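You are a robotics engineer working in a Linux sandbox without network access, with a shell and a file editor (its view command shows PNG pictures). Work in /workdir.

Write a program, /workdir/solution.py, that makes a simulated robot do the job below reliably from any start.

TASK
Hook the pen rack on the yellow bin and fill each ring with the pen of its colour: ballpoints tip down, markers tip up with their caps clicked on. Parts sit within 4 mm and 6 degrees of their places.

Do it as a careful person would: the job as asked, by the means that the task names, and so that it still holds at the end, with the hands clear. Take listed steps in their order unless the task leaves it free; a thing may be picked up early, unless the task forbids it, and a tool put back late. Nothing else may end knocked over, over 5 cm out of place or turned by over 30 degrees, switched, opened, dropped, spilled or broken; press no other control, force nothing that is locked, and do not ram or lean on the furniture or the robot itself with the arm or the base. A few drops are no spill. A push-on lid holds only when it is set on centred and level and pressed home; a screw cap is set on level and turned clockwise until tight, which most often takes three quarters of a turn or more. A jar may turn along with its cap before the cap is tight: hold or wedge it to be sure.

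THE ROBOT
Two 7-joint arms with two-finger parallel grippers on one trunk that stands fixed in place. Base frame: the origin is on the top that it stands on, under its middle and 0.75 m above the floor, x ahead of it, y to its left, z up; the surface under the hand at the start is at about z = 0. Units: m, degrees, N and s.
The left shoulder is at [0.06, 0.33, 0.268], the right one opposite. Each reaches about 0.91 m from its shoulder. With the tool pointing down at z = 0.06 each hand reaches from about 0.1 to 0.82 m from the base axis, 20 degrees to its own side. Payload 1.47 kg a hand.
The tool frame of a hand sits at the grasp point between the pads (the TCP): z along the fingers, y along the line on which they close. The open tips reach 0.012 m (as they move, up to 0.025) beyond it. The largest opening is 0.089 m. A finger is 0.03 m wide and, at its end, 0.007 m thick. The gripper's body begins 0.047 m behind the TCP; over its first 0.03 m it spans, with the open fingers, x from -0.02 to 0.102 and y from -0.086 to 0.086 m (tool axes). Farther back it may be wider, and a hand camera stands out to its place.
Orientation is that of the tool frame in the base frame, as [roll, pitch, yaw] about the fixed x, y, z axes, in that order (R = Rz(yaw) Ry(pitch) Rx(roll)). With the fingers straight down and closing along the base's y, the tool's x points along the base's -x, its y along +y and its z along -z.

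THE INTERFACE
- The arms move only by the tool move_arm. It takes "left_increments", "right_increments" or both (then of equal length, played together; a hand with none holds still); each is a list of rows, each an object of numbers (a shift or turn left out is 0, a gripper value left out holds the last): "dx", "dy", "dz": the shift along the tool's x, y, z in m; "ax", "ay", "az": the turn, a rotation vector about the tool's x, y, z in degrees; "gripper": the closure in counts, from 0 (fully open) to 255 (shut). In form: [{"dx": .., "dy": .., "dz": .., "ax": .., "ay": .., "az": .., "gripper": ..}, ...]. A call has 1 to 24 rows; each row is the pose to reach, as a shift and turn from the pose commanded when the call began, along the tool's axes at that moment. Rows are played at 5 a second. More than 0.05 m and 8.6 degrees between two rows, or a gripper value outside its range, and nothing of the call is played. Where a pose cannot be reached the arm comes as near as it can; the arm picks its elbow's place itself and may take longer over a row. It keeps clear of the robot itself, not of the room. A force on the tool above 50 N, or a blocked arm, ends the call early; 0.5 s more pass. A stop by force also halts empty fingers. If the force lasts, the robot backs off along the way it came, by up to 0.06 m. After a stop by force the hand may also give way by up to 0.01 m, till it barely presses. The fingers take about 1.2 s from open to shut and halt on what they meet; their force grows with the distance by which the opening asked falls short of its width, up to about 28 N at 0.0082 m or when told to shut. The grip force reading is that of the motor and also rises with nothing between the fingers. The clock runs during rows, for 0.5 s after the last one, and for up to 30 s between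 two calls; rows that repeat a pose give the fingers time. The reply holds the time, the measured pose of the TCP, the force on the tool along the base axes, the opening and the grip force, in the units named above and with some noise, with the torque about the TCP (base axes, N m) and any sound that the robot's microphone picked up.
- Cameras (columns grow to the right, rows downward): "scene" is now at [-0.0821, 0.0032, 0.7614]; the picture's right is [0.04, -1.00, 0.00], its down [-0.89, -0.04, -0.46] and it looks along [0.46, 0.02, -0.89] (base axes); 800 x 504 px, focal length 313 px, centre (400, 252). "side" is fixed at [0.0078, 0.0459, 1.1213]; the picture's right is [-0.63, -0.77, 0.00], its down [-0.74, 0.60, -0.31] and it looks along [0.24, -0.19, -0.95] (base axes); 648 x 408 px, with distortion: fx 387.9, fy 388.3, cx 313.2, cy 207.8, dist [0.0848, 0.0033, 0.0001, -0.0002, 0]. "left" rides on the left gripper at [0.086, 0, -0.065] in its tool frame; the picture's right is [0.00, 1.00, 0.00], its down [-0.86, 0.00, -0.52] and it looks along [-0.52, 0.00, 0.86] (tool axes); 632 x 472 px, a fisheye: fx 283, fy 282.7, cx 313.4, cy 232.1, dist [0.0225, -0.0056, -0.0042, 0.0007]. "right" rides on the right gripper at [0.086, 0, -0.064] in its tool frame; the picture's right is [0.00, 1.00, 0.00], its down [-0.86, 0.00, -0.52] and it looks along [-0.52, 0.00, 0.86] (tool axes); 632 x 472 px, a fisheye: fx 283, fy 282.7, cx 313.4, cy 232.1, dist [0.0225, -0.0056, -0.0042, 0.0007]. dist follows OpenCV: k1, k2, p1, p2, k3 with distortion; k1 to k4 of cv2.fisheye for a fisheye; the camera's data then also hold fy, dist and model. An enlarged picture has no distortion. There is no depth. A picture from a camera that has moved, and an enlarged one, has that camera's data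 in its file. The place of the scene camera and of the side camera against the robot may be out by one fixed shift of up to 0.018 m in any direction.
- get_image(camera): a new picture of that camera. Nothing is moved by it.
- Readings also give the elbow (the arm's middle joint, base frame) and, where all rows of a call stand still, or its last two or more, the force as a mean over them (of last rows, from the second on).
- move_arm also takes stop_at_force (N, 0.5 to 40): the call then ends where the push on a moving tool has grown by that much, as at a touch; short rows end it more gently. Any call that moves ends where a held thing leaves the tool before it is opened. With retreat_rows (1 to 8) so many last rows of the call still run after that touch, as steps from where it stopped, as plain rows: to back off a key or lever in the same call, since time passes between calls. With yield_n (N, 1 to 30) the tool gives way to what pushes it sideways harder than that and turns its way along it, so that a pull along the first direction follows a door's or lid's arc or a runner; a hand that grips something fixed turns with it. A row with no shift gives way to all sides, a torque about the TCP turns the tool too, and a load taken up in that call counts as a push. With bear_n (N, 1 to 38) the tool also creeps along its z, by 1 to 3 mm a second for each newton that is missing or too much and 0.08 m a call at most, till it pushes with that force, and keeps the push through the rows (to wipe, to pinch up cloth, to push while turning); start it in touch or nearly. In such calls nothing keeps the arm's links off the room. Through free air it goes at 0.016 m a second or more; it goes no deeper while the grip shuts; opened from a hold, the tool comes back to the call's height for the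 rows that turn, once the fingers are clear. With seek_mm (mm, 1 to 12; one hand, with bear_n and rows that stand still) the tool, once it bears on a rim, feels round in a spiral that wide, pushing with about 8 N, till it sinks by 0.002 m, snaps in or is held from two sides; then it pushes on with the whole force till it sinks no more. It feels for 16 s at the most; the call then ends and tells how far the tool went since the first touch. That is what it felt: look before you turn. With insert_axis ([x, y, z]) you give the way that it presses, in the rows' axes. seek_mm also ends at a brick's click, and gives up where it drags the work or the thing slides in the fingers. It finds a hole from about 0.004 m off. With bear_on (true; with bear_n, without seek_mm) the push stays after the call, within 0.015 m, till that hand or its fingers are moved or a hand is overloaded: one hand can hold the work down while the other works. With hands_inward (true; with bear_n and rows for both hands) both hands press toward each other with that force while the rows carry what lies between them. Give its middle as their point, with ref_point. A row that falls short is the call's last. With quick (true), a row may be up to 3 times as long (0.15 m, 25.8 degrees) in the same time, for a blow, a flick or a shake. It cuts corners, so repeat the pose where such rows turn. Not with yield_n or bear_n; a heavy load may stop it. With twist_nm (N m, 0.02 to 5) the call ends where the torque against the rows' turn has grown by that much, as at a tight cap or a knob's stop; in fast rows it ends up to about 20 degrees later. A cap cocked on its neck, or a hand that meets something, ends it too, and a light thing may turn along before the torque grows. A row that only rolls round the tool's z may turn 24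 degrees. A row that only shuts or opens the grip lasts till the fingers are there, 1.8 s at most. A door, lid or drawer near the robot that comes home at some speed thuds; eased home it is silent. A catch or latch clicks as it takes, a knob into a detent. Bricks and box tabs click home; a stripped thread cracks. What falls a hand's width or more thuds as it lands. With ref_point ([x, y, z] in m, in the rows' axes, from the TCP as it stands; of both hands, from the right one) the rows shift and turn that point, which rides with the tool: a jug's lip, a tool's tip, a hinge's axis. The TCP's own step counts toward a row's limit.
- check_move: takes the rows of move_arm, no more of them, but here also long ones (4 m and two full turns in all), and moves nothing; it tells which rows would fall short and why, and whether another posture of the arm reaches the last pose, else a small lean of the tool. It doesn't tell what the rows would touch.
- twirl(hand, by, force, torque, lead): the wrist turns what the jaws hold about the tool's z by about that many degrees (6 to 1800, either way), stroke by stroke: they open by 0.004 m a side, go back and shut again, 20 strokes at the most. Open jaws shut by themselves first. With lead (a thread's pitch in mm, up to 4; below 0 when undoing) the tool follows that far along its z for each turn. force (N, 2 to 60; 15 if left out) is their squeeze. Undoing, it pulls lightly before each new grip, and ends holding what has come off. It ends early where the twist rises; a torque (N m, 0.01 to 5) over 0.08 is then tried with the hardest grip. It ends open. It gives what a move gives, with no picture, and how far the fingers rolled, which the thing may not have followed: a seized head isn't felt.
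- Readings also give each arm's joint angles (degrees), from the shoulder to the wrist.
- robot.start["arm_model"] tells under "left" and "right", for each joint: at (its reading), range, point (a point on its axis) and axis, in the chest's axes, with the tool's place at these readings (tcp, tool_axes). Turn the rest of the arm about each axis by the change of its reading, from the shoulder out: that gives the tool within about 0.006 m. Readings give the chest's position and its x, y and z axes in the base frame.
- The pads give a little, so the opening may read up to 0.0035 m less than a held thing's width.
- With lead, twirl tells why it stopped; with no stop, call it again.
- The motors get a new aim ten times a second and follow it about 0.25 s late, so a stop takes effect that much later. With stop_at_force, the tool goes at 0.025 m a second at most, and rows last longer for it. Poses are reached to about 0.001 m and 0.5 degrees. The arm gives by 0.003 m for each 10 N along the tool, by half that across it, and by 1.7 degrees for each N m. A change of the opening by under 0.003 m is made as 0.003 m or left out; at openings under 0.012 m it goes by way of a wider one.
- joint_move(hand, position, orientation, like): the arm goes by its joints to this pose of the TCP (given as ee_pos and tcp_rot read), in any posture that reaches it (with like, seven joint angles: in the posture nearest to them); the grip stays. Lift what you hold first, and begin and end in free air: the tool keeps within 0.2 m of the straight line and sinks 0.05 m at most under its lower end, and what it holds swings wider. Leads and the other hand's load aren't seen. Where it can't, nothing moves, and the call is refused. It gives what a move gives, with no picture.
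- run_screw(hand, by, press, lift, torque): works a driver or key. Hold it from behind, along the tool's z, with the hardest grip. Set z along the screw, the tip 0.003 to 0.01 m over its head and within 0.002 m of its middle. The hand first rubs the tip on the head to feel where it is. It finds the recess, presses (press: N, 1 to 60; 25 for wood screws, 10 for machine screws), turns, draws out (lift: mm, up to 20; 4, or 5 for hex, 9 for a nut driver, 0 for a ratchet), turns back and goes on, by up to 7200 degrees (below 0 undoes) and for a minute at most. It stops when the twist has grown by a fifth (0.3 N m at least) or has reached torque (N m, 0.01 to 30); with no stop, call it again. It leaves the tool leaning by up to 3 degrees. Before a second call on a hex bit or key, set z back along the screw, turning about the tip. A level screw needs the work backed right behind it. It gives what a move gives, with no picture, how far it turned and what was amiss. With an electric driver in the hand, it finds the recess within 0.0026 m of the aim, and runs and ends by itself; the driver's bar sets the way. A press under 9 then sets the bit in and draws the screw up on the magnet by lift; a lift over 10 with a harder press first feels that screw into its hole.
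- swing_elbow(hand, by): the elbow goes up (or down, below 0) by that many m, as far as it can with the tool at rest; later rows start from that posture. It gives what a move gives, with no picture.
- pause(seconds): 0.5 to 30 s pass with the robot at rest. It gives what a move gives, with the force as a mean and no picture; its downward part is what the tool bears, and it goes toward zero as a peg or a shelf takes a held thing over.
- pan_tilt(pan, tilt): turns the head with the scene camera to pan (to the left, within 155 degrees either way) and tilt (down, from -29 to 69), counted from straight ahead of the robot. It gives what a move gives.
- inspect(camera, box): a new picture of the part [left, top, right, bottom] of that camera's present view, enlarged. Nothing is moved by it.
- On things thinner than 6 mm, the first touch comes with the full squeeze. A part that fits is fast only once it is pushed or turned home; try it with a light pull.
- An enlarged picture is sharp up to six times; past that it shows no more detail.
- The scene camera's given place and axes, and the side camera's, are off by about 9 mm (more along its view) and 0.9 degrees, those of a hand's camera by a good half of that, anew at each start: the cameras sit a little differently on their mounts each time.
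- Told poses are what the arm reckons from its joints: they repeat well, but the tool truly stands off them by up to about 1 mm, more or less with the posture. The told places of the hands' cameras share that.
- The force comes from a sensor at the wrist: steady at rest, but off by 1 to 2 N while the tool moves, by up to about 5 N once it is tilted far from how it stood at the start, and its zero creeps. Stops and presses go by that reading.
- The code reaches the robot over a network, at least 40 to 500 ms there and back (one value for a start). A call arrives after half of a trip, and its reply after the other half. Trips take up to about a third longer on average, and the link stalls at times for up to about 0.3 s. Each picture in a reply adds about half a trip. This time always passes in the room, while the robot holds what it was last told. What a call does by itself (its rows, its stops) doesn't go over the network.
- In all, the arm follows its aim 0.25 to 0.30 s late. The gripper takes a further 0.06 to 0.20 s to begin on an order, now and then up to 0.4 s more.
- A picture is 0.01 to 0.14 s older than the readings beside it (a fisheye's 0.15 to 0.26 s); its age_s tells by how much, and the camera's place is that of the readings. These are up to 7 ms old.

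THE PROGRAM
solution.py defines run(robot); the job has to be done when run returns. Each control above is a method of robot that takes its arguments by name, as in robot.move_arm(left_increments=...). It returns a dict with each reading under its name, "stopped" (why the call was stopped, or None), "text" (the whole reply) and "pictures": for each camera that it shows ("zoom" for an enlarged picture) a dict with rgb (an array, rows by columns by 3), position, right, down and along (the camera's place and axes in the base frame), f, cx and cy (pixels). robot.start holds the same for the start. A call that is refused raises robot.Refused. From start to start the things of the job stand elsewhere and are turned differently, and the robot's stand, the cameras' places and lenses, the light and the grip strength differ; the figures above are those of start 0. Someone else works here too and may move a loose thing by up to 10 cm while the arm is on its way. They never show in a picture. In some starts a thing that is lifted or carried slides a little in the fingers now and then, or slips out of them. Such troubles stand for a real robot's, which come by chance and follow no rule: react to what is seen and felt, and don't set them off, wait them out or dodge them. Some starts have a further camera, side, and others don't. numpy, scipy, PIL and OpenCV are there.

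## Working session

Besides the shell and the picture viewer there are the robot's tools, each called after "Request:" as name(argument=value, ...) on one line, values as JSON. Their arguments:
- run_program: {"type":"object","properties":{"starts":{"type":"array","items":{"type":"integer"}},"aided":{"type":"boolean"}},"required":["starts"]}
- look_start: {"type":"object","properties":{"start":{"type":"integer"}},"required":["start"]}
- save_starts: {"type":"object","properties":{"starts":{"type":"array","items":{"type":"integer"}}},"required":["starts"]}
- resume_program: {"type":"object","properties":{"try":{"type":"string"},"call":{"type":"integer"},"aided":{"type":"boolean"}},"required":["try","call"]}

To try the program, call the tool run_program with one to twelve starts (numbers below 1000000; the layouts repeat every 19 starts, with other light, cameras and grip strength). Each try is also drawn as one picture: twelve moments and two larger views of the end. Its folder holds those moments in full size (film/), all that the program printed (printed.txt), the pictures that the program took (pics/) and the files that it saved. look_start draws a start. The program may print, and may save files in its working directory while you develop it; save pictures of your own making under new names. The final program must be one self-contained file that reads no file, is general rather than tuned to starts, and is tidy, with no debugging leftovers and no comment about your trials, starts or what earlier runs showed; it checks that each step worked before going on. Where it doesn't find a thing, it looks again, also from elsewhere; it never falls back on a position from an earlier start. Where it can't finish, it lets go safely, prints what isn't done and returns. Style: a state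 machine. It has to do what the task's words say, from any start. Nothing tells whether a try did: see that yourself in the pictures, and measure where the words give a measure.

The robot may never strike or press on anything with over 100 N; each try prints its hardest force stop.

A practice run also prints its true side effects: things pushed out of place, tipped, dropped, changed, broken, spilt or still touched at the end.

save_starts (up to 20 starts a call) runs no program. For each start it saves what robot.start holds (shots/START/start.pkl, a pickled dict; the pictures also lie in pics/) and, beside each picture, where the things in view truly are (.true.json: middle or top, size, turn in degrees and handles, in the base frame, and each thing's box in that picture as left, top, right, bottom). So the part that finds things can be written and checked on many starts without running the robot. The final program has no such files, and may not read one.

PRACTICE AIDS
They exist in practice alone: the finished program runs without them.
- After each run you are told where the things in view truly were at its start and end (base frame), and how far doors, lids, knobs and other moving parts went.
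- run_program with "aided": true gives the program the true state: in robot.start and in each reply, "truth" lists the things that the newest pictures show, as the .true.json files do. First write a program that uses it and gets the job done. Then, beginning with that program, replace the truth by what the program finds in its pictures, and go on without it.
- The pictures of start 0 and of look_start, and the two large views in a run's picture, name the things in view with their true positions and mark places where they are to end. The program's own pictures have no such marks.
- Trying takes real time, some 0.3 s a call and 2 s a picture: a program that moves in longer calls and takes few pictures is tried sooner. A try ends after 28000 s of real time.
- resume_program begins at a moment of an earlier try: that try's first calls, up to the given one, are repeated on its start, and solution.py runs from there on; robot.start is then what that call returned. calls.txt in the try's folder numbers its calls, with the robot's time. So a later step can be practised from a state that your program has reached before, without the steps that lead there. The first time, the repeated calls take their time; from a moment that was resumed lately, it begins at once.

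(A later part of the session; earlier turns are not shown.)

```bash
cd /workdir && sed -n 1,400p src/i_job.py
```

```text
# ---------------------------------------------------------------- the job

SURE = 0.65
LEAST_OUTLINE = {"rack": 0.7, "marker": 0.68, "ballpoint": 0.57, "cap": 0.8}
MOST_SETBACKS = 7
MOST_LOOKS = 9
HAND_CHANGE_COST = 0.5
SET_DOWN_COST = 12
FAILURE_COST = 5
PRESS_FORCE = 32
MOST_NUDGE = 0.038
SLIDES = (0.0005, 0.0025, 0.006)
AIM_OUT = 0.001


class Job:
    """The state machine. Each state is a method that does one step, checks it and returns the next state."""

    def __init__(self, robot):
        self.body = Body(robot)
        self.planner, self.eyes = Planner(self.body), Eyes(self.body)
        self.things = make_things()
        self.table = Table(self.things)
        self.todo, self.undone = [name for name in self.things if name != "bin"], []
        self.bin = self.rack = self.focus = self.overview = None
        self.tall = NO_BALLS  # what stands high on the table, apart from the job's things
        self.placed = {}  # poses in the rack's frame
        self.waited = set()  # things that have been put off
        self.vacated = {}  # where things lay
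        self.nudged = np.zeros(3)  # how far the bin has been slid
        self.away = set(HANDS)  # the arms that are not parked
        # The present step: who takes what, from where, how it is held (in the tool's frame) and from which side it goes home.
        self.hand = self.thing = self.sighting = self.rest = self.grip = self.held = self.azimuth = None
        self.setbacks = self.looks = 0
        self.attempt, self.failures = None, Counter()  # a hand with its kind of grip or its side, and how often each has failed

    def run(self, state):
        while state:
            try:
                trace("STATE", self, state)
                state = state()
            except Trouble as trouble:
                self.setbacks += 1
                self.failures[self.attempt] += 1
                print(f"{self.thing.name if self.thing else 'survey'}: {trouble}")
                state = self.recover if self.setbacks < 2 * MOST_SETBACKS else self.report

    # ------------------------------------------------------------ what is where

    def furnish(self):
        """Tell the planner what stands in the way."""
        places = {name: self.rack @ place for name, place in self.placed.items()}
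        if self.bin is not None:
            places["bin"] = self.bin
        for name in self.todo[1:]:
            sighting = self.table.best(name, SURE)
            if sighting and (self.rest is None or not lies_on(self.table.middle(name, sighting), self.thing, self.rest, 0.015)):
                places[name] = sighting.pose
        self.planner.solids = [solid for name, place in places.items() for solid in solids_of(self.things[name], place)]
        self.planner.load = NO_BALLS if self.held is None else carry_balls(self.held, self.thing.balls)

    def showing(self, picture, name=None):
        """The picture, knowing which other things may hide this one."""
        places = {other: self.rack @ place for other, place in self.placed.items()}
        if self.held is not None:
            places[self.thing.name] = self.held_pose()
        return picture.behind(np.vstack([self.tall] + [carry_balls(place, self.things[other].balls) for other, place in places.items() if other != name]))

    def note(self, picture):
        """Search a picture for the things still to do, knowing what hides the table. Gives the new sightings."""
        screens = solids_of(self.things["bin"], self.bin)
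        rack = "rack" in self.todo and self.thing is not self.things["rack"] and self.table.best("rack", SURE)
        if rack:
            screens += solids_of(self.things["rack"], rack.pose)
        return self.table.note(self.showing(picture).behind(boxes=screens), self.todo[bool(rack):])

    def look_around(self):
        """Look down on the part of the table that most needs it."""
        spot = self.table.next_to_see(self.focus)
        trace("look at", spot)
        picture = self.look_down_on(spot, 0.33)
        if picture:
            self.note(picture)

    def map_tall(self, pictures, middle, radius):
        """Note what stands high within this circle, from pictures taken over it."""
        rack = "rack" in self.todo and self.table.best("rack", 0.4)
        tall = tall_points(pictures, [(self.things["bin"], self.bin)] + ([(self.things["rack"], rack.pose)] if rack else []))
        self.tall = np.vstack([self.tall, np.c_[tall, np.full(len(tall), TALL_MARGIN)]])
        self.planner.avoid(self.tall[:, :3])
        self.planner.seen.append((middle, radius))

    def find_bin(self, pictures):
        """Search the pictures for the bin; its outline tells its front from its back. Gives whether it is there."""
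        thing = self.things["bin"]
        sightings = sorted((sighting for picture in pictures for sighting in PaintMap(picture).search(thing)), key=lambda sighting: -sighting.worth)
        fits = [fit(pictures, thing.outline, sighting.pose @ level_pose(0, 0, 0, yaw), (0.02, 0.02, 0, 0, 0, 6), 0.04, sharpness=0.0006)
                for sighting in sightings[:3] for yaw in (0, 180)]
        place, found = max(fits, key=lambda result: result[1], default=(None, 0))
        trace("bin", place, found)
        if found > 0.8:
            self.bin = place
        return found > 0.8

    def find_home(self, picture):
        """Search a picture for the bin, or for the rack once that is on it; gives whether it is there."""
        picture = self.showing(picture, "rack")
        if "rack" not in self.placed:
            return self.find_bin([picture])
        return any(sighting.pose[2, 3] > 0.1 and self.fit_rack(picture, sighting.pose, 0.008) for sighting in PaintMap(picture).search(self.things["rack"]))

    def fit_bin(self, picture):
        """Measure where the bin stands; gives whether it was about where it had been."""
        place, found = fit([picture], self.things["bin"].outline, self.bin, (0.01, 0.01, 0, 0, 0, 3), 0.02, sharpness=0.0005)
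        trace("bin", place, found)
        if found > 0.75:
            self.bin, self.rack = place, place @ Rack.seat
        return found > 0.75

    def fit_rack(self, picture, guess, doubt):
        """Measure where the rack hangs; gives whether it was about where it was guessed to be."""
        rack, picture = self.things["rack"], self.showing(picture, "rack").behind(carry_balls(guess, Rack.tab))
        place, found = fit([picture], rack.outline, guess, (doubt, doubt, 0, 0, 0, 400 * doubt), 2 * doubt)
        share = paint_share(picture, place, sum(rack.rings.values(), []))
        trace("rack", place, found, share)
        if found < 0.35 or share < 0.25 or found + share < 0.85:
            return False
        self.rack, self.bin = place, place @ inverse(Rack.seat)
        return True

    def see_bin(self, picture):
        """Measure where the bin stands, by the rack on it if that can be; gives whether it was about where it had been."""
        return "rack" in self.placed and self.fit_rack(picture, self.rack, 0.008) or self.fit_bin(self.showing(picture, "bin"))

    def fit_hold(self, picture):
        """Measure how the thing lies in the fingers, allowing for a larger slide only where that fits better.
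        Gives whether the hold has changed much."""
        self.check_hold()
        picture, guess = self.showing(picture, self.thing.name), self.held_pose()
        pads = inverse(self.held) @ pose([0, 0, 0.018])
        fits = [fit([picture], self.thing.outline, guess, (slide, 0.0005, slide, 0.4, 1200 * slide, 0.4), 3 * slide, pads) for slide in SLIDES]
        place, found = fits[np.argmax([found - 0.05 * rank for rank, (_, found) in enumerate(fits)])]
        trace("hold", inverse(guess @ pads) @ place @ pads, [found for _, found in fits])
        if found < 0.5:
            return False
        self.held = inverse(self.body.pose(self.hand)) @ place
        return np.any(np.greater(gap(guess @ pads, place @ pads), (0.005, 5)))

    def fit_marker(self, picture):
        """Measure how the marker that the cap belongs on stands in its ring; gives whether it was seen."""
        marker = self.things[self.thing.name.split()[0]]
        place, found = fit([self.showing(picture, marker.name)], marker.outline, self.marker(), (0, 0.0007, 0.0007, 0, 2, 2), 0.008, IN_RING)
        trace("marker", place, found, carry(place, (0.136, 0, 0)))
        if found > 0.5:
            self.placed[marker.name] = inverse(self.rack) @ place
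        return found > 0.5

    def fit_rest(self, picture, guess):
        """How the thing rests, and how well that fits. Where its paints look alike both ways round, the outline decides.
        Its shadow or a gleam on it may pass for its edge, so the fine fit begins from either side too."""
        middle, upright = carry(guess, self.thing.middle), is_upright(guess)
        yaws = (0, 180) if self.thing.alike_ends and not upright else (0,)
        pivot, spin = pose(self.thing.middle, guess[:3, :3].T if upright else np.eye(3)), 0 if upright else 3
        starts = []
        for yaw in yaws:
            turned = level_pose(*middle, yaw) @ pose(-middle) @ guess
            rough, _ = fit([picture], self.thing.outline, turned, (0.008, 0.004, 0, 0, 0, spin), 0.016, pivot)
            starts += [turned] + [rough @ pose([0, aside, 0]) for aside in (0, 0.005, -0.005)]
        fits = [fit([picture], self.thing.outline, start, (0.003, 0.003, 0, 0, 0, spin), 0.005, pivot) for start in starts]
        trace("rest", max(fits, key=lambda result: result[1])[0], [found for _, found in fits])
        return max(fits, key=lambda result: result[1])

    def recognise(self, picture):
        """See from close by whether the sighting is the thing, and measure how that rests. Otherwise doubt the sighting."""
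        name, middle, found = self.thing.name, self.table.middle(self.thing.name, self.sighting), 0
        near = [sighting for sighting in self.note(picture)[name]
                if np.linalg.norm(self.table.middle(name, sighting) - middle) < 0.04 and sighting.match > 0.5]
        if near:
            picture = self.showing(self.eyes.look(self.hand, np.vstack([carry(sighting.pose, self.thing.surround) for sighting in near])))
            self.rest, found = max((self.fit_rest(picture, sighting.pose) for sighting in near), key=lambda result: result[1])
        lack = LEAST_OUTLINE[self.thing.sort] - 0.04 * min(2, len(self.table.doubts(name, self.sighting))) - found
        trace("match", [sighting.match for sighting in near], lack)
        if lack <= 0:
            self.table.confirm(self.thing, self.rest)
            self.furnish()
            return True
        self.table.doubt(name, self.sighting, 0.7 if lack < 0.12 else 0.35)
        if self.sighting.worth > SURE and not near:
            self.focus = middle
            self.table.unsee(middle)
        return False

    def fellows(self):
        """The other things of the present one's sort that are still to do."""
        return [name for name in self.todo if name != self.thing.name and self.things[name].sort == self.thing.sort]

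    def may_wait(self):
        return self.thing.name not in self.waited and bool(self.fellows())

    def check_hold(self):
        if abs(self.body.opening(self.hand) - self.thing.width + 0.001) > 0.003:
            raise Trouble("it is not in the fingers")

    def held_pose(self):
        return self.body.pose(self.hand) @ self.held

    def home(self):
        """Where the present thing belongs."""
        if self.thing.name == "rack":
            return self.bin @ Rack.seat
        if self.thing.sort == "cap":
            return self.marker() @ pose([CAP_SEAT, 0, 0])
        return standing(self.hole() - UP * Rack.depth, self.azimuth)

    def hole(self):
        return carry(self.rack, Rack.holes[self.thing.name])

    def depth(self):
        """How far the held pen's lower end is down its ring."""
        return self.hole()[2] - self.held_pose()[2, 3]

    def marker(self):
        return self.rack @ self.placed[self.thing.name.split()[0]]

    # ------------------------------------------------------------ planning

    def path_home(self, azimuth, held):
        if self.thing.name == "rack":
            return hook_path(self.home(), held)
        return cap_path(self.marker(), azimuth, held) if self.thing.sort == "cap" else ring_path(self.hole(), azimuth, held)

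    def deliveries(self, hand, held):
        """Plans to take the thing home if it is held so; each one's choice is its azimuth."""
        roll = math.degrees(math.atan2(held[1, 2], held[1, 1]))
        azimuths = [0] if self.thing.name == "rack" else bearing(self.rack[:3, 0]) - roll + np.arange(0, 360, 15)
        paths = [self.path_home(azimuth, held) for azimuth in azimuths]
        roomy = np.flatnonzero(self.planner.room_for([path[:-2] for path in paths], carry_balls(held, self.thing.balls)) > 0)
        paths = [paths[index] + way_out(paths[index][-1], self.thing) for index in roomy]
        plans = self.planner.plans(hand, paths, gripper_balls(self.thing.width + OPEN_BARELY)) if paths else []
        plans = [plan._replace(choice=azimuths[roomy[plan.choice]]) for plan in plans]
        return sorted((plan._replace(cost=plan.cost + self.failures[self.side(hand, plan.choice)]) for plan in plans), key=lambda plan: plan.cost)

    def side(self, hand, azimuth):
        return hand, "side", round(azimuth / 15) % 24

    def margin(self):
        """The room that the hand has to leave as it takes a thing: more once something has gone wrong."""
        return 0.003 + 0.001 * min(self.setbacks, 3)

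    def transfers(self, rests):
        """Plans to take the thing from one of these rests toward its home, the easiest first; each one's choice is a rest and a grip."""
        transfers = []
        for grips in grips_for(self.thing, rests[0]):
            options = list(itertools.product(rests, grips))
            for hand in HANDS:
                onward = dict.fromkeys(DETOURS, SET_DOWN_COST)
                for plan in self.planner.plans(hand, [grip_path(*option) for option in options], grip_balls(grips[0], self.margin())):
                    rest, grip = options[plan.choice]
                    if grip.kind not in onward:
                        onward[grip.kind] = min((way.cost for way in self.deliveries(hand, inverse(grip.tool))), default=SET_DOWN_COST)
                    extra = grip.cost + onward[grip.kind] + HAND_CHANGE_COST * (hand != self.hand) + FAILURE_COST * self.failures[hand, grip.kind]
                    transfers.append(plan._replace(cost=plan.cost + extra, choice=(rest, grip)))
            if any(self.failures[plan.hand, plan.choice[1].kind] < 2 for plan in transfers):
                break
        return sorted(transfers, key=lambda plan: plan.cost)

    def nudge_needed(self):
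        """The shift that takes the bin away from a thing close beside it, if there is any leeway left for that."""
        x, y, _ = carry(inverse(self.bin) @ self.rest, self.thing.middle)
        beyond = np.abs([x, y]) - Bin.half
        away = -np.sign((x, y)[beyond.argmax()]) * self.bin[:3, beyond.argmax()]
        shift = MOST_NUDGE * away - self.nudged
        return shift if -0.01 < beyond.max() < 0.07 and shift @ away > 0.01 and self.setbacks < MOST_SETBACKS else None

    def resume(self):
        """The state that goes on from where the present thing is."""
        return self.bring if self.held is not None else self.review if self.thing.name in self.placed else self.find

    def park(self, hand):
        if hand in self.away:
            self.planner.travel(self.planner.parked[hand])
            self.away.remove(hand)

    def move(self, plans):
        """Swing the first plan's arm to one of its plans, the other arm being out of the way. Gives that plan's choice."""
        if not plans:
            raise NoWay("no arm can get there")
        hand = plans[0].hand
        self.park(HANDS[hand == "left"])
        self.hand = hand
        self.away.add(hand)
        return self.planner.travel([plan for plan in plans if plan.hand == hand]).choice

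    def look_from(self, poses):
        """A picture from whichever of the tool's poses is easiest to reach, if any is. A hand that holds a thing looks itself."""
        self.furnish()
        hands = HANDS if self.held is None else [self.hand]
        plans = [plan for hand in hands for plan in self.planner.plans(hand, [[tool] for tool in poses], self.planner.carried(hand))]
        try:
            self.move(sorted(plans, key=lambda plan: plan.cost + 2 * HAND_CHANGE_COST * (plan.hand != self.hand)))
        except NoWay:
            return None
        return self.eyes.look(self.hand)

    def look_down_on(self, spot, height):
        return self.look_from([pose(spot + height * UP, fingers_down(yaw, -12)) for yaw in range(0, 360, 45)])

    def look_at_rack(self, place):
        """An enlarged picture of the rack, and of the present thing at this place."""
        return self.eyes.look(self.hand, np.vstack([carry(place, self.thing.surround), carry(self.rack, Rack.surround)]))

    def settle(self, target):
        """Glide to the target, and take up what the held thing's lower end still lacks."""
        self.body.go(self.hand, target, rest=1)
        lack = (target @ self.held)[:3, 3] - self.held_pose()[:3, 3]
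        self.body.go(self.hand, shifted(target, lack), rest=1)

    def feel_in(self, seat):
        """Lower the rack between the bin's sides; where it lands on one, the torque tells which. Gives the seat as felt."""
        body, hand = self.body, self.hand
        self.settle(seat @ pose([0.009, 0, 0.06]) @ inverse(self.held))
        idle = body.moment(hand)
        for step in (0.002, 0.0016, 0.0013, 0.001, 0.001, 0.001):
            if not body.glide(hand, shifted(body.aims[hand], UP * (seat[2, 3] + 0.012 - self.held_pose()[2, 3])), stride=0.005, stop_at_force=5)["stopped"]:
                return seat
            body.rise(hand, -0.002, rest=2)
            aside = -np.sign((body.moment(hand) - idle) @ seat[:3, 0]) * step * seat[:3, 1]
            trace("landed", self.held_pose()[2, 3] - seat[2, 3], body.moment(hand) - idle, aside)
            body.rise(hand, 0.006)
            body.go(hand, shifted(body.aims[hand], aside), rest=1)
            seat = shifted(seat, aside)
        raise Trouble("it did not go into the bin")

    # ------------------------------------------------------------ states

    def survey(self):
        """Park the arms, and look the table over with the head and then with the nearer hand."""
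        head = Picture(self.body.views["scene"])
        self.focus = head.eye - head.frame[:3, 2] * head.eye[2] / head.frame[2, 2]
        for hand, side in zip(HANDS, (1, -1)):
            shoulder = self.body.chains[hand].shoulder * [1, 1, 0]
            azimuth = side * np.clip(side * bearing(shoulder - self.focus) % 360, 80, 135)
            poses = [[pose(shoulder + 0.36 * heading(azimuth) + 0.42 * UP, fingers_down(azimuth + yaw))] for yaw in (0, 90, 180, 270)]
            self.planner.parked[hand] = self.planner.plans(hand, poses, gripper_balls(FULL_OPENING))[:1]
        hands = sorted(HANDS, key=lambda hand: -np.linalg.norm(self.body.chains[hand].shoulder - self.focus))
        for hand in hands:
            calibrated = self.eyes.calibrate(hand, self.body.robot.start["pictures"][hand])
            self.park(hand)
            if not calibrated:
                self.eyes.calibrate(hand, self.eyes.look(hand).data)
        self.overview = self.eyes.look("scene")
        self.table.note(self.overview, ["bin", "rack"])
        return self.sweep

    def sweep(self):
        """Pass a camera along the near side of the bin, to find the bin and whatever stands tall behind it."""
        sighting = self.table.best("bin", 0.3)
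        if sighting:
            self.focus = sighting.pose[:3, 3]
        self.hand = min(HANDS, key=lambda hand: np.linalg.norm(self.body.chains[hand].shoulder - self.focus))
        out, pictures = bearing(self.focus), []
        for aside in (-0.15, -0.05, 0.05, 0.15):
            picture = self.look_from([pose(self.focus - 0.13 * heading(out) + aside * heading(out + 90) + 0.36 * UP, fingers_down(out + 180, 10))])
            if picture:
                pictures.append(picture)
                self.table.note(picture, ["rack"])
        if not self.find_bin(pictures):
            raise Trouble("the bin is not to be seen")
        self.focus = self.bin[:3, 3]
        self.map_tall(pictures, self.focus, 0.5)
        self.table.centre = self.focus
        self.table.unseen[:] = 1
        for picture in [self.overview, *pictures]:
            self.note(picture)
        self.look_around()
        return self.choose

    def choose(self):
        """Turn to the next thing, leaving out those that have nothing to go on."""
        self.thing = self.rest = None
        self.setbacks = self.looks = 0
        self.failures.clear()
        while self.todo and ("rack" in self.undone or self.todo[0].split()[0] in self.undone):
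            self.undone.append(self.todo.pop(0))
        if not self.todo:
            return self.finish
        self.thing, self.focus = self.things[self.todo[0]], self.bin[:3, 3]
        return self.find

    def find(self):
        """Take the best sighting of the thing; without a good one, look from elsewhere and ask for less."""
        self.rest = None
        self.sighting = self.table.best(self.thing.name, SURE - 0.04 * self.looks)
        if self.sighting:
            return self.scout if self.planner.beyond_seen(self.table.middle(self.thing.name, self.sighting)) > -0.06 else self.approach
        if self.looks >= MOST_LOOKS:
            print(f"{self.thing.name}: not found")
            return self.give_up
```

```bash
cd /workdir && sed -n 400,760p src/i_job.py
```

```text
            return self.give_up
        self.looks += 1
        self.look_around()
        return self.find

    def scout(self):
        """The sighting is at the edge of what has been looked over: see from high up what stands round it."""
        middle = self.table.middle(self.thing.name, self.sighting) * [1, 1, 0]
        pictures = [self.look_down_on(spot, 0.36) for spot in circle(middle - 0.06 * heading(bearing(middle - self.table.centre)), 0.06, 3)[:, :3]]
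        pictures = [picture for picture in pictures if picture]
        if len(pictures) < 2:
            self.table.doubt(self.thing.name, self.sighting, 0.2)
            return self.find
        self.map_tall(pictures, middle, 0.15)
        for picture in pictures:
            self.note(picture)
        return self.find

    def approach(self):
        """Bring the hand that suits best over the sighting."""
        self.rest = self.sighting.pose
        self.furnish()
        transfers = self.transfers([self.rest])
        trace("sighting", self.sighting.pose, self.sighting.worth, transfers and (transfers[0].cost, transfers[0].hand, transfers[0].choice[1].kind))
        if self.may_wait() and (not transfers or transfers[0].choice[1].kind in ("rake", "pinch")):
            return self.put_off
        if not transfers:
            return self.peer
        try:
            _, self.grip = self.move(transfers)
        except Trouble as trouble:
            self.table.doubt(self.thing.name, self.sighting, 0.7 if isinstance(trouble, NoWay) else 0.2)
            raise
        self.attempt = self.hand, self.grip.kind
        return self.examine

    def put_off(self):
        """Take the others of its sort first: one of them may lie in the way."""
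        self.waited.add(self.thing.name)
        self.todo.insert(len(self.fellows()), self.todo.pop(0))
        return self.choose

    def peer(self):
        """No hand can get at the sighting: see from above whether it is the thing, and if so whether the bin is in its way."""
        try:
            picture = self.look_down_on(self.table.middle(self.thing.name, self.sighting), 0.2)
        except Trouble:
            self.table.doubt(self.thing.name, self.sighting, 0.2)
            raise
        if not picture:
            self.table.doubt(self.thing.name, self.sighting, 0.35)
        elif self.recognise(picture) and not self.transfers([self.rest]):
            if self.nudge_needed() is None:
                raise Trouble("no hand can get at it")
            return self.nudge
        return self.find

    def nudge(self):
        """There is no room for the hand between the thing and the bin: take the bin by a wall and slide it a little."""
        body, shift = self.body, self.nudge_needed()
        self.setbacks += 1
        plans = [plan for hand in HANDS for plan in self.planner.plans(hand, wall_paths(self.bin), gripper_balls(WALL_OPENING))]
        choice = self.move(sorted(plans, key=lambda plan: plan.cost))
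        if not self.see_bin(self.eyes.look(self.hand)):
            return self.relocate
        above, *_, tool = wall_paths(self.bin)[choice]
        body.go(self.hand, above, opening=WALL_OPENING)
        body.go(self.hand, tool, stride=0.008, stop_at_force=5)
        if not 0.002 < body.set_opening(self.hand, 0) < 0.016:
            raise Trouble("the bin's wall is not in the fingers")
        body.glide(self.hand, shifted(tool, shift), stride=0.004, stop_at_force=8)
        shift = (body.pose(self.hand) - tool)[:3, 3] * [1, 1, 0]
        self.nudged, self.bin, self.rack = self.nudged + shift, shifted(self.bin, shift), shifted(self.rack, shift)
        body.set_opening(self.hand, WALL_OPENING)
        body.go(self.hand, shifted(above, shift), stride=0.02)
        self.see_bin(self.eyes.look(self.hand))
        return self.find

    def examine(self):
        """Make sure that it is the thing, and settle on a grip."""
        if not self.recognise(self.eyes.look(self.hand)):
            return self.find
        grips = [grip for grips in grips_for(self.thing, self.rest) for grip in grips if grip.kind == self.grip.kind]
        paths = [[self.body.aims[self.hand]] + grip_path(self.rest, grip) for grip in grips]
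        plans = self.planner.plans(self.hand, paths, grip_balls(self.grip, self.margin() - 0.001), tries=1) if grips else []
        if not plans or np.linalg.norm(carry(self.rest, self.thing.middle) - self.table.middle(self.thing.name, self.sighting)) > 0.03:
            self.setbacks += 1
            return self.find if self.setbacks < MOST_SETBACKS else self.give_up
        self.grip = grips[min(plans, key=lambda plan: plan.cost + grips[plan.choice].cost).choice]
        trace("grip", self.grip, self.grip.tool)
        return self.grasp

    def grasp(self):
        """Come down gently, feel for the table if the thing is flat on it, and shut the fingers."""
        body, hand = self.body, self.hand
        _, above, _, tool = pick_path(self.rest @ self.grip.tool)
        body.go(hand, above, opening=self.grip.opening)
        if self.thing.name == "rack" or is_upright(self.rest):
            body.go(hand, tool, stride=0.005, stop_at_force=6)
        else:
            body.go(hand, tool @ pose([0, 0, -0.007]), stride=0.005, stop_at_force=6)
            body.glide(hand, tool @ pose([0, 0, 0.005]), stride=0.002, stop_at_force=3)
            growth = 0 if self.grip.kind == "rake" else fingertip_reach(self.thing.width) - fingertip_reach(self.grip.opening)
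            level = body.pose(hand)[2, 3] - tool[2, 3] + TIP_GAP + growth
            trace("touch", level)
            if level > 0.003:
                raise Trouble("the fingers came down on something")
            self.rest, tool = shifted(self.rest, UP * level), shifted(tool, UP * level)
            body.go(hand, tool, rest=1)
        if self.grip.kind == "rake":
            return self.drag
        if body.set_opening(hand, 0) < 0.002:
            self.table.lose(self.thing.name, tool[:3, 3])
            self.table.doubt(self.thing.name, self.sighting, 0.7)
        self.check_hold()
        self.held = in_pads(tool, body.pose(hand), self.rest)
        self.table.vacate(self.thing, self.rest)
        self.placed.pop(self.thing.name, None)
        return self.lift

    def drag(self):
        """Draw the thing over the table into the open, and leave it there."""
        body, hand = self.body, self.hand
        drawn, above = rake_path(body.aims[hand])
        body.glide(hand, shifted(drawn, UP * 0.0005), stride=0.005, stop_at_force=6)
        self.table.confirm(self.thing, shifted(self.rest, (body.pose(hand)[:3, 3] - (self.rest @ self.grip.tool)[:3, 3]) * [1, 1, 0]))
        body.go(hand, above, stride=0.02)
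        self.setbacks += 1
        return self.find

    def lift(self):
        """Raise the thing; where a part of it lies under the bin's rim, draw it out first."""
        body, hand = self.body, self.hand
        self.vacated.setdefault(self.thing.name, self.rest)
        self.furnish()
        shifts = [np.zeros(3)] + [reach * heading(yaw) for reach in (0.012, 0.024, 0.036) for yaw in range(0, 360, 45)]
        paths = [[shifted(body.aims[hand] @ pose([0, 0, -back]), shift) for back in np.linspace(0.01, 0.13, 13)] for shift in shifts]
        room = self.planner.room_for(paths, self.planner.load)
        choice = 0 if room[0] > 0 else np.minimum(self.planner.room_for(paths, self.planner.carried(hand)), 0.004).argmax()
        trace("lift", room[0], shifts[choice])
        if choice:
            body.glide(hand, paths[choice][0], stride=0.006, stop_at_force=6)
        body.go(hand, paths[choice][-1], stride=0.02)
        self.check_hold()
        return self.bring

    def bring(self):
        """Carry the thing to where the camera sees its home."""
        self.furnish()
        plans = [] if self.grip.kind in DETOURS else self.deliveries(self.hand, self.held)
        trace("deliveries", plans[:3])
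        try:
            self.azimuth = self.move(plans)
        except NoWay:
            self.failures[self.hand, self.grip.kind] += 3
            self.setbacks += 1
            return self.set_down
        self.attempt = self.side(self.hand, self.azimuth)
        self.check_hold()
        return self.hook if self.thing.name == "rack" else self.press if self.thing.sort == "cap" else self.insert

    def set_down(self):
        """Lay the thing down where something lay before, if possible so that it can be taken home from there."""
        body, hand = self.body, self.hand
        self.furnish()
        tilt = pose((0, 0, 0), turn("z", -bearing(self.rest[:3, 1]) + 90)) @ pose(UP * self.rest[2, 3], self.rest[:3, :3])
        rests = [level_pose(*carry(place, self.things[name].middle)[:2], 0, bearing(place[:3, 1]) - 90 + yaw) @ pose(-carry(tilt, self.thing.middle) * [1, 1, 0]) @ tilt
                 for name, place in self.vacated.items() if name == self.thing.name or self.things[name].sort != "cap"
                 for yaw in range(0, 360, 45 if name == "rack" else 180)]
        plans = self.planner.plans(hand, [pick_path(rest @ self.grip.tool) for rest in rests], gripper_balls(self.grip.opening))
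        if not plans:
            raise Trouble("there is no place to put it down")
        onward = self.transfers([rests[choice] for choice in {plan.choice for plan in plans}])
        plans = [plan._replace(cost=plan.cost + next((way.cost for way in onward if way.choice[0] is rests[plan.choice]), 2 * SET_DOWN_COST)) for plan in plans]
        rest = rests[self.move(sorted(plans, key=lambda plan: plan.cost))]
        trace("set down", rest, min(plan.cost for plan in plans))
        view, above, _, tool = pick_path(rest @ self.grip.tool)
        body.go(hand, above)
        body.glide(hand, shifted(tool, -UP * 0.004), stride=0.004, stop_at_force=3)
        self.check_hold()
        body.rise(hand, 0.001)
        self.table.confirm(self.thing, rest)
        self.held = None
        body.set_opening(hand, self.grip.opening)
        body.go(hand, view, stride=0.02)
        return self.find if self.setbacks < MOST_SETBACKS else self.give_up

    def relocate(self):
        """The bin is not where it was: look for it, or for the rack on it, from here and then from above on either side."""
        self.setbacks += 1
        if self.find_home(self.eyes.look(self.hand)):
            return self.resume()
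        for aside in (0, 0.12, -0.12):
            above = self.bin[:3, 3] + aside * self.bin[:3, 0] + 0.42 * UP
            picture = self.look_from([pose(above + 0.1 * heading(yaw + 180), fingers_down(yaw)) for yaw in range(0, 360, 45)])
            if picture and self.find_home(picture):
                return self.resume()
        self.undone.append("rack")
        self.setbacks = max(self.setbacks, MOST_SETBACKS)
        raise Trouble("the bin is not to be seen")

    def hook(self):
        """Lower the rack into the bin, draw it against the back wall and let it down over the rim."""
        body, hand = self.body, self.hand
        picture = self.eyes.look(hand)
        self.fit_hold(picture)
        if not self.fit_bin(self.showing(picture, "bin")):
            return self.relocate
        seat = self.feel_in(self.home())
        back = -0.004
        drawn, eased, down = (seat @ pose([along, 0, up]) @ inverse(self.held) for along, up in ((back, 0.012), (back + 0.001, 0.012), (back + 0.001, -0.004)))
        body.go(hand, drawn, stride=0.003, rest=1)
        body.go(hand, eased, rest=1)
        body.glide(hand, down, stride=0.003, stop_at_force=5)
        self.check_hold()
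        trace("height", self.held_pose()[2, 3] - seat[2, 3])
        if self.held_pose()[2, 3] - seat[2, 3] > 0.0025:
            raise Trouble("it did not go down on the bin")
        self.rack = seat @ pose([back, 0, 0])
        return self.let_go

    def insert(self):
        """Line the pen up over its ring and lower it to the bottom; where it catches on the rim, feel round for the hole."""
        body, hand = self.body, self.hand
        picture = self.look_at_rack(self.held_pose())
        if not self.fit_rack(picture, self.rack, 0.008):
            return self.relocate
        if self.fit_hold(picture):
            self.setbacks += 1
            return self.bring
        _, near, above, hover, _ = self.path_home(self.azimuth, self.held)
        body.go(hand, near)
        body.go(hand, above)
        body.go(hand, hover, stride=0.005, stop_at_force=6)
        self.fit_rack(self.eyes.look(hand, self.hole() + circle(np.zeros(3), 0.07, 8)[:, :3]), self.rack, 0.003)
        self.settle(shifted(self.path_home(self.azimuth, self.held)[3], AIM_OUT * heading(self.azimuth) - 0.003 * UP))
        bottom = shifted(body.aims[hand], -UP * (Rack.depth + HOVER + 0.003))
        touched = body.glide(hand, bottom, stride=0.003, stop_at_force=4)["stopped"]
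        trace("depth", self.hole() - self.held_pose()[:3, 3], self.depth())
        if touched and 0.2 * Rack.depth < self.depth() < 0.7 * Rack.depth:
            touched = body.glide(hand, bottom, stride=0.003, stop_at_force=7)["stopped"]
        for _ in range(3):
            self.check_hold()
            trace("depth", self.hole() - self.held_pose()[:3, 3], self.depth())
            if touched and -0.01 < self.depth() < 0.7 * Rack.depth:
                body.seek(hand)
        if not touched or self.depth() < 0.7 * Rack.depth:
            raise Trouble("it did not go into its ring")
        return self.let_go

    def press(self):
        """Line the cap up over its marker's nib, and press harder and harder until it snaps on."""
        body, hand = self.body, self.hand
        picture = self.look_at_rack(self.held_pose())
        if not self.fit_rack(picture, self.rack, 0.008):
            return self.relocate
        self.fit_hold(picture)
        self.fit_marker(picture)
        for stop in self.path_home(self.azimuth, self.held)[1:3]:
            body.go(hand, stop)
        picture = self.look_at_rack(self.held_pose())
        rack_seen = self.fit_rack(picture, self.rack, 0.003)
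        self.fit_hold(picture)
        if not self.fit_marker(picture) and not rack_seen:
            raise Trouble("its marker is not to be seen")
        self.settle(standing(carry(self.marker(), (NIB_END, 0, 0)) + UP * 0.004, self.azimuth) @ inverse(self.held))
        home, idle = standing(self.home()[:3, 3], self.azimuth) @ inverse(self.held), body.force(hand)[2]
        for beyond in np.arange(0.009, 0.035, 0.003):
            reply = body.glide(hand, shifted(home, -UP * beyond), stride=0.003, stop_at_force=PRESS_FORCE)
            trace("pressed", self.held_pose()[:3, 3] - self.home()[:3, 3], body.force(hand), reply.get("heard"))
            if reply.get("heard") or body.force(hand)[2] - idle > PRESS_FORCE or self.held_pose()[2, 3] - self.home()[2, 3] > 0.012:
                break
        self.check_hold()
        if not reply.get("heard") and self.held_pose()[2, 3] - self.home()[2, 3] > 0.005:
            raise Trouble("it did not go on its marker")
        body.glide(hand, shifted(home, UP * (body.pose(hand)[2, 3] - home[2, 3])), stride=0.005)
        return self.let_go

    def let_go(self):
        """Open the fingers, where there is room so wide that a leaning ballpoint stays clear of them, and draw them off."""
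        body, hand = self.body, self.hand
        body.rise(hand, 0.0005)
        path, opening = [body.aims[hand], *way_out(body.aims[hand], self.thing)], self.thing.width + OPEN_BARELY
        wider = (0.004, 0.002) if self.thing.sort == "ballpoint" else ()
        body.set_opening(hand, opening + next((more for more in wider if self.planner.room_for([path], gripper_balls(opening + more))[0] > 0), 0))
        self.held = None
        self.placed[self.thing.name] = inverse(self.rack) @ (self.rack if self.thing.name == "rack" else self.home())
        for stop in path[1:]:
            body.glide(hand, stop, stride=gap(body.aims[hand], stop)[0] / 2.9)
        return self.check

    def check(self):
        """See that the thing sits where it belongs; if it does not seem to, look once more from another side."""
        name = self.thing.name
        if name == "rack":
            picture = self.eyes.look(self.hand)
            place, found = fit([picture], self.thing.outline, self.rack, (0.005, 0.005, 0.005, 1, 1, 3), 0.01)
            self.fit_bin(self.showing(picture, "bin"))
        else:
            picture = self.look_at_rack(self.home())
            if not self.fit_rack(picture, self.rack, 0.008):
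                return self.relocate
            place, found = fit([self.showing(picture, name)], self.thing.outline, self.home(), (0.002, 0.001, 0.001, 0, 2, 2), 0.006, IN_RING)
        trace("check", inverse(self.home()) @ place, found)
        if found >= (0.3 if self.thing.sort == "ballpoint" else 0.5) and gap(self.home(), place)[0] < 0.008:
            if name == "rack":
                self.rack = level_pose(*place[:2, 3], Rack.seat[2, 3], bearing(place[:3, 0]))
            self.todo.pop(0)
            return self.choose
        self.failures["check"] += 1
        if self.failures["check"] % 2:
            return self.review
        del self.placed[name]
        raise Trouble("it is not to be seen in its place")

    def review(self):
        """Bring the camera to where it sees the thing's home from a little aside."""
        self.look_from([self.path_home(self.azimuth + aside, inverse(self.grip.tool))[0] for aside in (-30, -15, 15, 30)])
        return self.check

    def recover(self):
        """Rise clear, and go on from what is in the fingers."""
        body, hand = self.body, self.hand
        if self.thing is None:
            return self.report if self.setbacks >= 3 else self.finish if not self.todo else self.survey
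        if self.held is None or body.opening(hand) < self.thing.width - 0.004:
            self.focus = body.pose(hand)[:3, 3]
            if self.held is not None:
                self.held = None
                self.table.lose(self.thing.name, self.focus)
                self.looks = 0
            body.set_opening(hand, self.thing.width + OPEN_WIDER)
        if body.pose(hand)[2, 3] < 0.28:
            body.rise(hand, max(0.065, 0.16 - body.pose(hand)[2, 3]), stride=0.015)
        if self.setbacks >= MOST_SETBACKS:
            return self.give_up if self.held is None else self.set_down
        return self.relocate if self.held is None and np.linalg.norm((self.focus - self.bin[:3, 3])[:2]) < 0.2 else self.resume()

    def give_up(self):
        self.undone.append(self.todo.pop(0))
        return self.choose

    def finish(self):
        self.furnish()
        for hand in HANDS:
            self.park(hand)
        return self.report

    def report(self):
        left = dict.fromkeys(self.undone + self.todo)
        print(f"Not done: {', '.join(left)}." if left else "The rack is on the bin and all pens are in it.")


def run(robot):
    job = Job(robot)
    job.run(job.survey)
```

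```bash
cd /workdir && cat src/c_body.py
```

```text
# ---------------------------------------------------------------- moving the robot

def grip_counts(opening):
    return int(round(np.clip(255 * (1 - opening / FULL_OPENING), 0, 255)))


class Body:
    """The robot's controls, and its latest readings."""

    def __init__(self, robot):
        self.robot = robot
        self.reading = robot.start
        chest = np.array(robot.start["chest position"])
        self.chains = {hand: Chain(robot.start["arm_model"][hand], chest) for hand in HANDS}
        self.aims = {hand: self.pose(hand) for hand in HANDS}
        self.views = dict(robot.start["pictures"])

    def act(self, control, **arguments):
        try:
            reply = getattr(self.robot, control)(**arguments)
        except self.robot.Refused as refusal:
            raise Refusal(f"{control} was refused: {refusal}") from None
        if "left_ee_pos" in reply:
            self.reading = reply
        self.views.update(reply.get("pictures") or {})
        return reply

    def pose(self, hand):
        return pose(self.reading[f"{hand}_ee_pos"], turn("xyz", self.reading[f"{hand}_tcp_rot"]))

    def posture(self, hand):
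        return np.radians(self.reading[f"{hand}_joint angles"])

    def opening(self, hand):
        return self.reading[f"{hand}_gripper_width"]

    def force(self, hand):
        return np.array(self.reading.get(f"{hand}_mean force", self.reading[f"{hand}_contact_force"]))

    def moment(self, hand):
        return np.array(self.reading[f"{hand}_moment"])

    def play(self, hand, rows, **options):
        return self.act("move_arm", **{f"{hand}_increments": rows}, **options)

    def glide(self, hand, target, stride=0.03, opening=None, rest=0, **options):
        """Move the tool in a straight line; `rest` rows at the end let it settle."""
        change = inverse(self.aims[hand]) @ target
        shift, twist = change[:3, 3], Rotation.from_matrix(change[:3, :3]).as_rotvec(degrees=True)
        count = min(24 - rest, max(1, math.ceil(np.linalg.norm(shift) / stride), math.ceil(np.linalg.norm(twist) / 7.5)))
        grip = {} if opening is None else {"gripper": grip_counts(opening)}
        rows = [dict(zip(("dx", "dy", "dz", "ax", "ay", "az"), (np.r_[shift, twist] * min(row / count, 1)).tolist()), **grip)
                for row in range(1, count + rest + 1)]
        reply = self.play(hand, rows, **options)
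        distance, angle = gap(self.pose(hand), target)
        self.aims[hand] = target
        if reply["stopped"]:
            self.aims[hand] = shifted(target, self.pose(hand)[:3, 3] - target[:3, 3])
        elif "stop_at_force" not in options and (angle > 2.5 or distance > 0.004):
            self.aims[hand] = self.pose(hand)
        return reply

    def go(self, hand, target, **options):
        """A glide that has to arrive."""
        self.glide(hand, target, **options)
        distance, angle = gap(self.pose(hand), target)
        if distance > 0.004 or angle > 2.5:
            raise Trouble(f"the {hand} hand stopped {distance * 1000:.0f} mm and {angle:.0f} degrees short")

    def rise(self, hand, height, **options):
        self.glide(hand, shifted(self.aims[hand], UP * height), **options)

    def seek(self, hand):
        """Bear down and feel round in a spiral until the held thing sinks into a hole."""
        if not self.play(hand, [{}] * 2, bear_n=8, seek_mm=4, insert_axis=(-self.pose(hand)[2, :3]).tolist())["stopped"]:
            self.rise(hand, 0.004, rest=1)  # takes the push off
        self.aims[hand] = self.pose(hand)

    def set_opening(self, hand, opening):
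        self.play(hand, [{"gripper": grip_counts(opening)}] * 2)
        return self.opening(hand)

    def swing(self, hand, posture):
        """Go by the joints to a nearby posture."""
        target = self.chains[hand].tool(posture[None])[0]
        self.act("joint_move", hand=hand, position=target[:3, 3].tolist(), orientation=roll_pitch_yaw(target), like=np.degrees(posture).tolist())
        self.aims[hand] = target
        if gap(self.pose(hand), target)[0] > 0.02:
            self.aims[hand] = self.pose(hand)
            raise Trouble(f"the {hand} arm was stopped on its way")


# ---------------------------------------------------------------- planning round the things in the room

Box = namedtuple("Box", "frame half rounding")
Plan = namedtuple("Plan", "cost hand choice posture")
NO_BALLS = np.zeros((0, 4))
CLUTTER_HEIGHT = 0.06
UNSEEN_HEIGHT = 0.27
TALL_MARGIN = 0.02
TRAVEL_MARGINS = (0.03, 0.02, 0.012)
MOST_BULGE = 0.02
DETOUR_COST = 0.3
BATCH = 64


def solids_of(thing, place):
    return [Box(place @ pose(np.add(low, high) / 2), np.subtract(high, low) / 2, thing.rounding) for low, high in thing.boxes]


def distance_to_box(points, solid):
    beyond = np.abs((points - solid.frame[:3, 3]) @ solid.frame[:3, :3]) - solid.half
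    return np.linalg.norm(np.maximum(beyond, 0), axis=-1) + np.minimum(beyond.max(axis=-1), 0) - solid.rounding


def least_gap(middles, radii, others, other_radii):
    squares = (middles ** 2).sum(-1)[..., :, None] + (others ** 2).sum(-1)[..., None, :] - 2 * middles @ np.swapaxes(others, -1, -2)
    return (np.sqrt(np.maximum(squares, 0)) - radii[:, None] - other_radii).min(axis=(-1, -2))


class Planner:
    """Finds postures and paths that keep clear of the table, the known things and the robot itself."""

    def __init__(self, body):
        self.body = body
        self.solids = []
        self.seen = []  # circles (middle, radius) within which the tall things are known
        self.tall = None
        self.load = NO_BALLS
        self.parked = {}
        self.random = np.random.default_rng(0)

    def carried(self, hand):
        return np.vstack([gripper_balls(self.body.opening(hand)), self.load])

    def avoid(self, points):
        """Keep clear of these points on tall things, of what is under them and of what may be a little above them."""
        if len(points):
            self.tall = cKDTree(np.vstack([points + UP * height for height in np.arange(-0.09, 0.1, 0.03)]))

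    def room_clearance(self, middles, radii):
        clear = np.where(middles[..., 2] < radii - 0.0005, 0, 1.0)
        for solid in self.solids:
            clear = np.minimum(clear, distance_to_box(middles, solid))
        if self.tall is not None:
            clear = np.minimum(clear, self.tall.query(middles, distance_upper_bound=0.16)[0] - TALL_MARGIN)
        return clear - radii

    def room_for(self, paths, tool_balls):
        """The least room that each path (a list of the tool's poses) leaves to balls that ride on the tool."""
        paths = np.asarray(paths)
        middles = np.einsum("kmab,sb->kmsa", paths[..., :3, :3], tool_balls[:, :3]) + paths[:, :, None, :3, 3]
        return self.room_clearance(middles, tool_balls[:, 3]).min(axis=(1, 2))

    def beyond_seen(self, points):
        return np.min([np.linalg.norm(points[..., :2] - middle[:2], axis=-1) - radius for middle, radius in self.seen] or [1], axis=0)

    def clutter_height(self, middles):
        """How high unlisted things may reach: low where the table has been looked over, high elsewhere."""
        return np.interp(self.beyond_seen(middles), (0, 0.15), (CLUTTER_HEIGHT, UNSEEN_HEIGHT))

    def clearance(self, hand, postures, tool_balls, planning=False):
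        """The least room left to the tool by the things, to the arm by the things, and to both by the robot.
        In planning, the other arm counts as parked and the tool may go down among the clutter."""
        if len(postures) > BATCH:
            return np.hstack([self.clearance(hand, postures[first:first + BATCH], tool_balls, planning) for first in range(0, len(postures), BATCH)])
        chain, other = self.body.chains[hand], HANDS[hand == "left"]
        middles, radii = chain.balls(postures, tool_balls)
        link = np.r_[chain.ball_link, np.full(len(tool_balls), 7)]
        room = self.room_clearance(middles, radii)
        over_clutter = np.minimum(room, middles[..., 2] - radii - self.clutter_height(middles))
        tool = (room if planning else over_clutter)[:, link == 7].min(axis=1)
        arm = over_clutter[:, (link >= 3) & (link < 7)].min(axis=1)
        other_posture = self.parked[other][0].posture if planning and other in self.parked else self.body.posture(other)
        others, other_radii = self.body.chains[other].balls(other_posture[None], np.array(PALM_BALLS + [(0, 0, -0.01, 0.06)]))
        fixed = np.vstack([np.c_[others[0], other_radii], MAST_BALLS])
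        own = least_gap(middles[:, link > 1], radii[link > 1], fixed[:, :3], fixed[:, 3])
        for inner, outer in ((link <= 1, link >= 4), (link == 2, link >= 5), (link == 3, link >= 6), (link == 4, link == 7)):
            own = np.minimum(own, least_gap(middles[:, inner], radii[inner], middles[:, outer], radii[outer]))
        return tool, arm, own

    def seeds(self, hand, count):
        chain = self.body.chains[hand]
        seeds = self.random.uniform(chain.low, chain.high, (count, 7))
        seeds[:, 1], seeds[:, 3] = self.random.uniform(-0.7, 1.2, count), self.random.uniform(1.0, 2.8, count)
        seeds[:, [0, 2, 4]] *= 0.7
        return seeds

    def plans(self, hand, choices, tool_balls, tries=24):
        """Postures to begin the choices in, the easiest first. A choice is a list of poses that the tool glides
        through; the first is in free air. Choices that can't be done are left out."""
        chain, now = self.body.chains[hand], self.body.posture(hand)
        choices = np.asarray(choices)
        which = np.repeat(np.flatnonzero(self.room_for(choices, tool_balls) > 0), tries)
        postures = self.seeds(hand, len(which))
        postures[::tries] = now
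        first, cost = None, np.zeros(len(which))
        for step in range(choices.shape[1]):
            if not len(which):
                return []
            before = postures
            postures, good = chain.solve(choices[which, step], before)
            first = postures if step == 0 else first
            good &= (step == 0) | (np.abs(postures - before).max(axis=1) < 0.9)
            which, postures, first, cost = which[good], postures[good], first[good], cost[good]
            tool, arm, own = self.clearance(hand, postures, tool_balls, planning=True)
            cost = cost + (chain.awkwardness(postures) + 2 * np.maximum(0, 1 - own / 0.05) ** 2 + np.maximum(0, 1 - arm / 0.08) ** 2
                           + 0.3 * np.maximum(0, 1 - tool / 0.02) ** 2 + 2 * np.maximum(0, 1 - tool / 0.003) ** 2) * 3 / choices.shape[1]
            good = (arm > 0.012) & (own > 0.015)
            which, postures, first, cost = which[good], postures[good], first[good], cost[good]
        elbows = np.einsum("nab,b->na", chain.links(first)[:, 3], np.r_[chain.points[3], 1])
        cost = cost + 0.06 * np.abs(first - now).sum(axis=1) + 2 * (0.57 - elbows[:, 2])
        best = {}
        for index in np.argsort(cost):
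            best.setdefault((which[index], *(first[index, [0, 4]] > 0)), Plan(cost[index], hand, int(which[index]), first[index]))
        return list(best.values())

    def is_clear(self, hand, start, end, margin):
        """Whether the straight way between two postures is free. Where an end is tight, the way may be as tight near it."""
        length = np.abs(end - start).max()
        along = np.linspace(0, length, max(4, int(length / 0.04)))
        tool, arm, own = self.clearance(hand, np.linspace(start, end, len(along)), self.carried(hand))
        for room, wanted in ((tool, margin), (arm, margin + 0.012), (own, 0.015)):
            allowed = np.minimum(wanted, np.minimum(room[0] + 0.075 * along, room[-1] + 0.075 * along[::-1]) - 0.003)
            if (room < allowed).any():
                return False
        return True

    def way(self, hand, goal, margin):
        """Postures that lead to the goal, if any do: the shortest free chain among random ones between here and there."""
        chain, start = self.body.chains[hand], self.body.posture(hand)
        if self.is_clear(hand, start, goal, margin):
            return [goal]
        shares = self.random.uniform(-0.3, 1.3, (1500, 1)).clip(0, 1)
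        vias = (start + shares * (goal - start) + self.random.normal(0, 1, (1500, 7)) * self.random.uniform(0.1, 0.8, (1500, 1))).clip(chain.low, chain.high)
        tool, arm, own = self.clearance(hand, vias, self.carried(hand))
        vias = vias[(tool > margin + 0.02) & (arm > margin + 0.03) & (own > 0.025) & (chain.tool(vias)[:, 2, 3] < 0.65) & (chain.awkwardness(vias) < 1.5)]
        stops = np.vstack([start, goal, vias[:250]])
        lengths = np.linalg.norm((stops[:, None] - stops) * [1, 1, 1, 1, 0.7, 0.7, 0.3], axis=2)
        lengths, free = lengths + 0.15 * lengths ** 2 + 0.6, set()
        for _ in range(700):
            toward = dijkstra(lengths, indices=1, return_predecessors=True)[1]
            route = [0]
            while toward[route[-1]] >= 0:
                route.append(toward[route[-1]])
            if route[-1] != 1:
                break
            for leg in zip(route, route[1:]):
                if leg not in free and not self.is_clear(hand, *stops[list(leg)], margin):
                    lengths[leg] = lengths[leg[::-1]] = np.inf
                    break
                free.add(leg)
            else:
                return list(stops[route[1:]])
        return []

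    def route(self, plans):
        """The easiest of an arm's plans to which there is a free way, and that way. A narrow one is the last resort."""
        hand = plans[0].hand
        start = self.body.posture(hand)
        for margin in TRAVEL_MARGINS:
            for plan in sorted(plans[:8], key=lambda plan: plan.cost + DETOUR_COST * (not self.is_clear(hand, start, plan.posture, margin)))[:4]:
                ends = self.way(hand, plan.posture, margin)
                if ends:
                    trace("route", margin, len(ends))
                    return plan, ends
        raise NoWay(f"the {hand} arm found no way")

    def follow(self, hand, end, longest=1.3):
        """Swing straight to a posture, in stretches so short and so nearly straight that the arm has to keep to them.
        Gives whether it did."""
        start = self.body.posture(hand)
        track = self.body.chains[hand].tool(np.linspace(start, end, 21))[:, :3, 3]
        bulge = np.linalg.norm(track - np.linspace(track[0], track[-1], 21), axis=1).max()
        count = math.ceil(max(np.abs(end - start)[:6].max() / longest, math.sqrt(bulge / MOST_BULGE), 0.5))
        for posture in np.linspace(start, end, 1 + count)[1:]:
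            try:
                self.body.swing(hand, posture)
                trace("swing", hand, np.round(np.degrees(self.body.posture(hand) - posture)), self.body.reading["time"])
            except Refusal:
                trace("refused", np.round(np.degrees(self.body.posture(hand))), np.round(np.degrees(posture)))
                if longest < 0.2:
                    raise
                self.follow(hand, posture, longest / 3)
            if np.abs(self.body.posture(hand) - posture).max() > 0.35:
                return False
        return True

    def travel(self, plans):
        """Swing an arm to one of its plans. Plan anew where it strays, and try another where it is refused. Gives that plan."""
        hand = plans[0].hand
        for _ in range(5):
            plan, ends = self.route(plans)
            try:
                for end in ends:
                    if not self.follow(hand, end):
                        break
            except Refusal:
                plans = [other for other in plans if np.abs(other.posture - plan.posture).max() > 0.5] or plans
            if np.all(np.less(gap(self.body.pose(hand), self.body.chains[hand].tool(plan.posture[None])[0]), (0.01, 3))):
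                return plan
        raise NoWay(f"the {hand} arm did not keep to its way")
```

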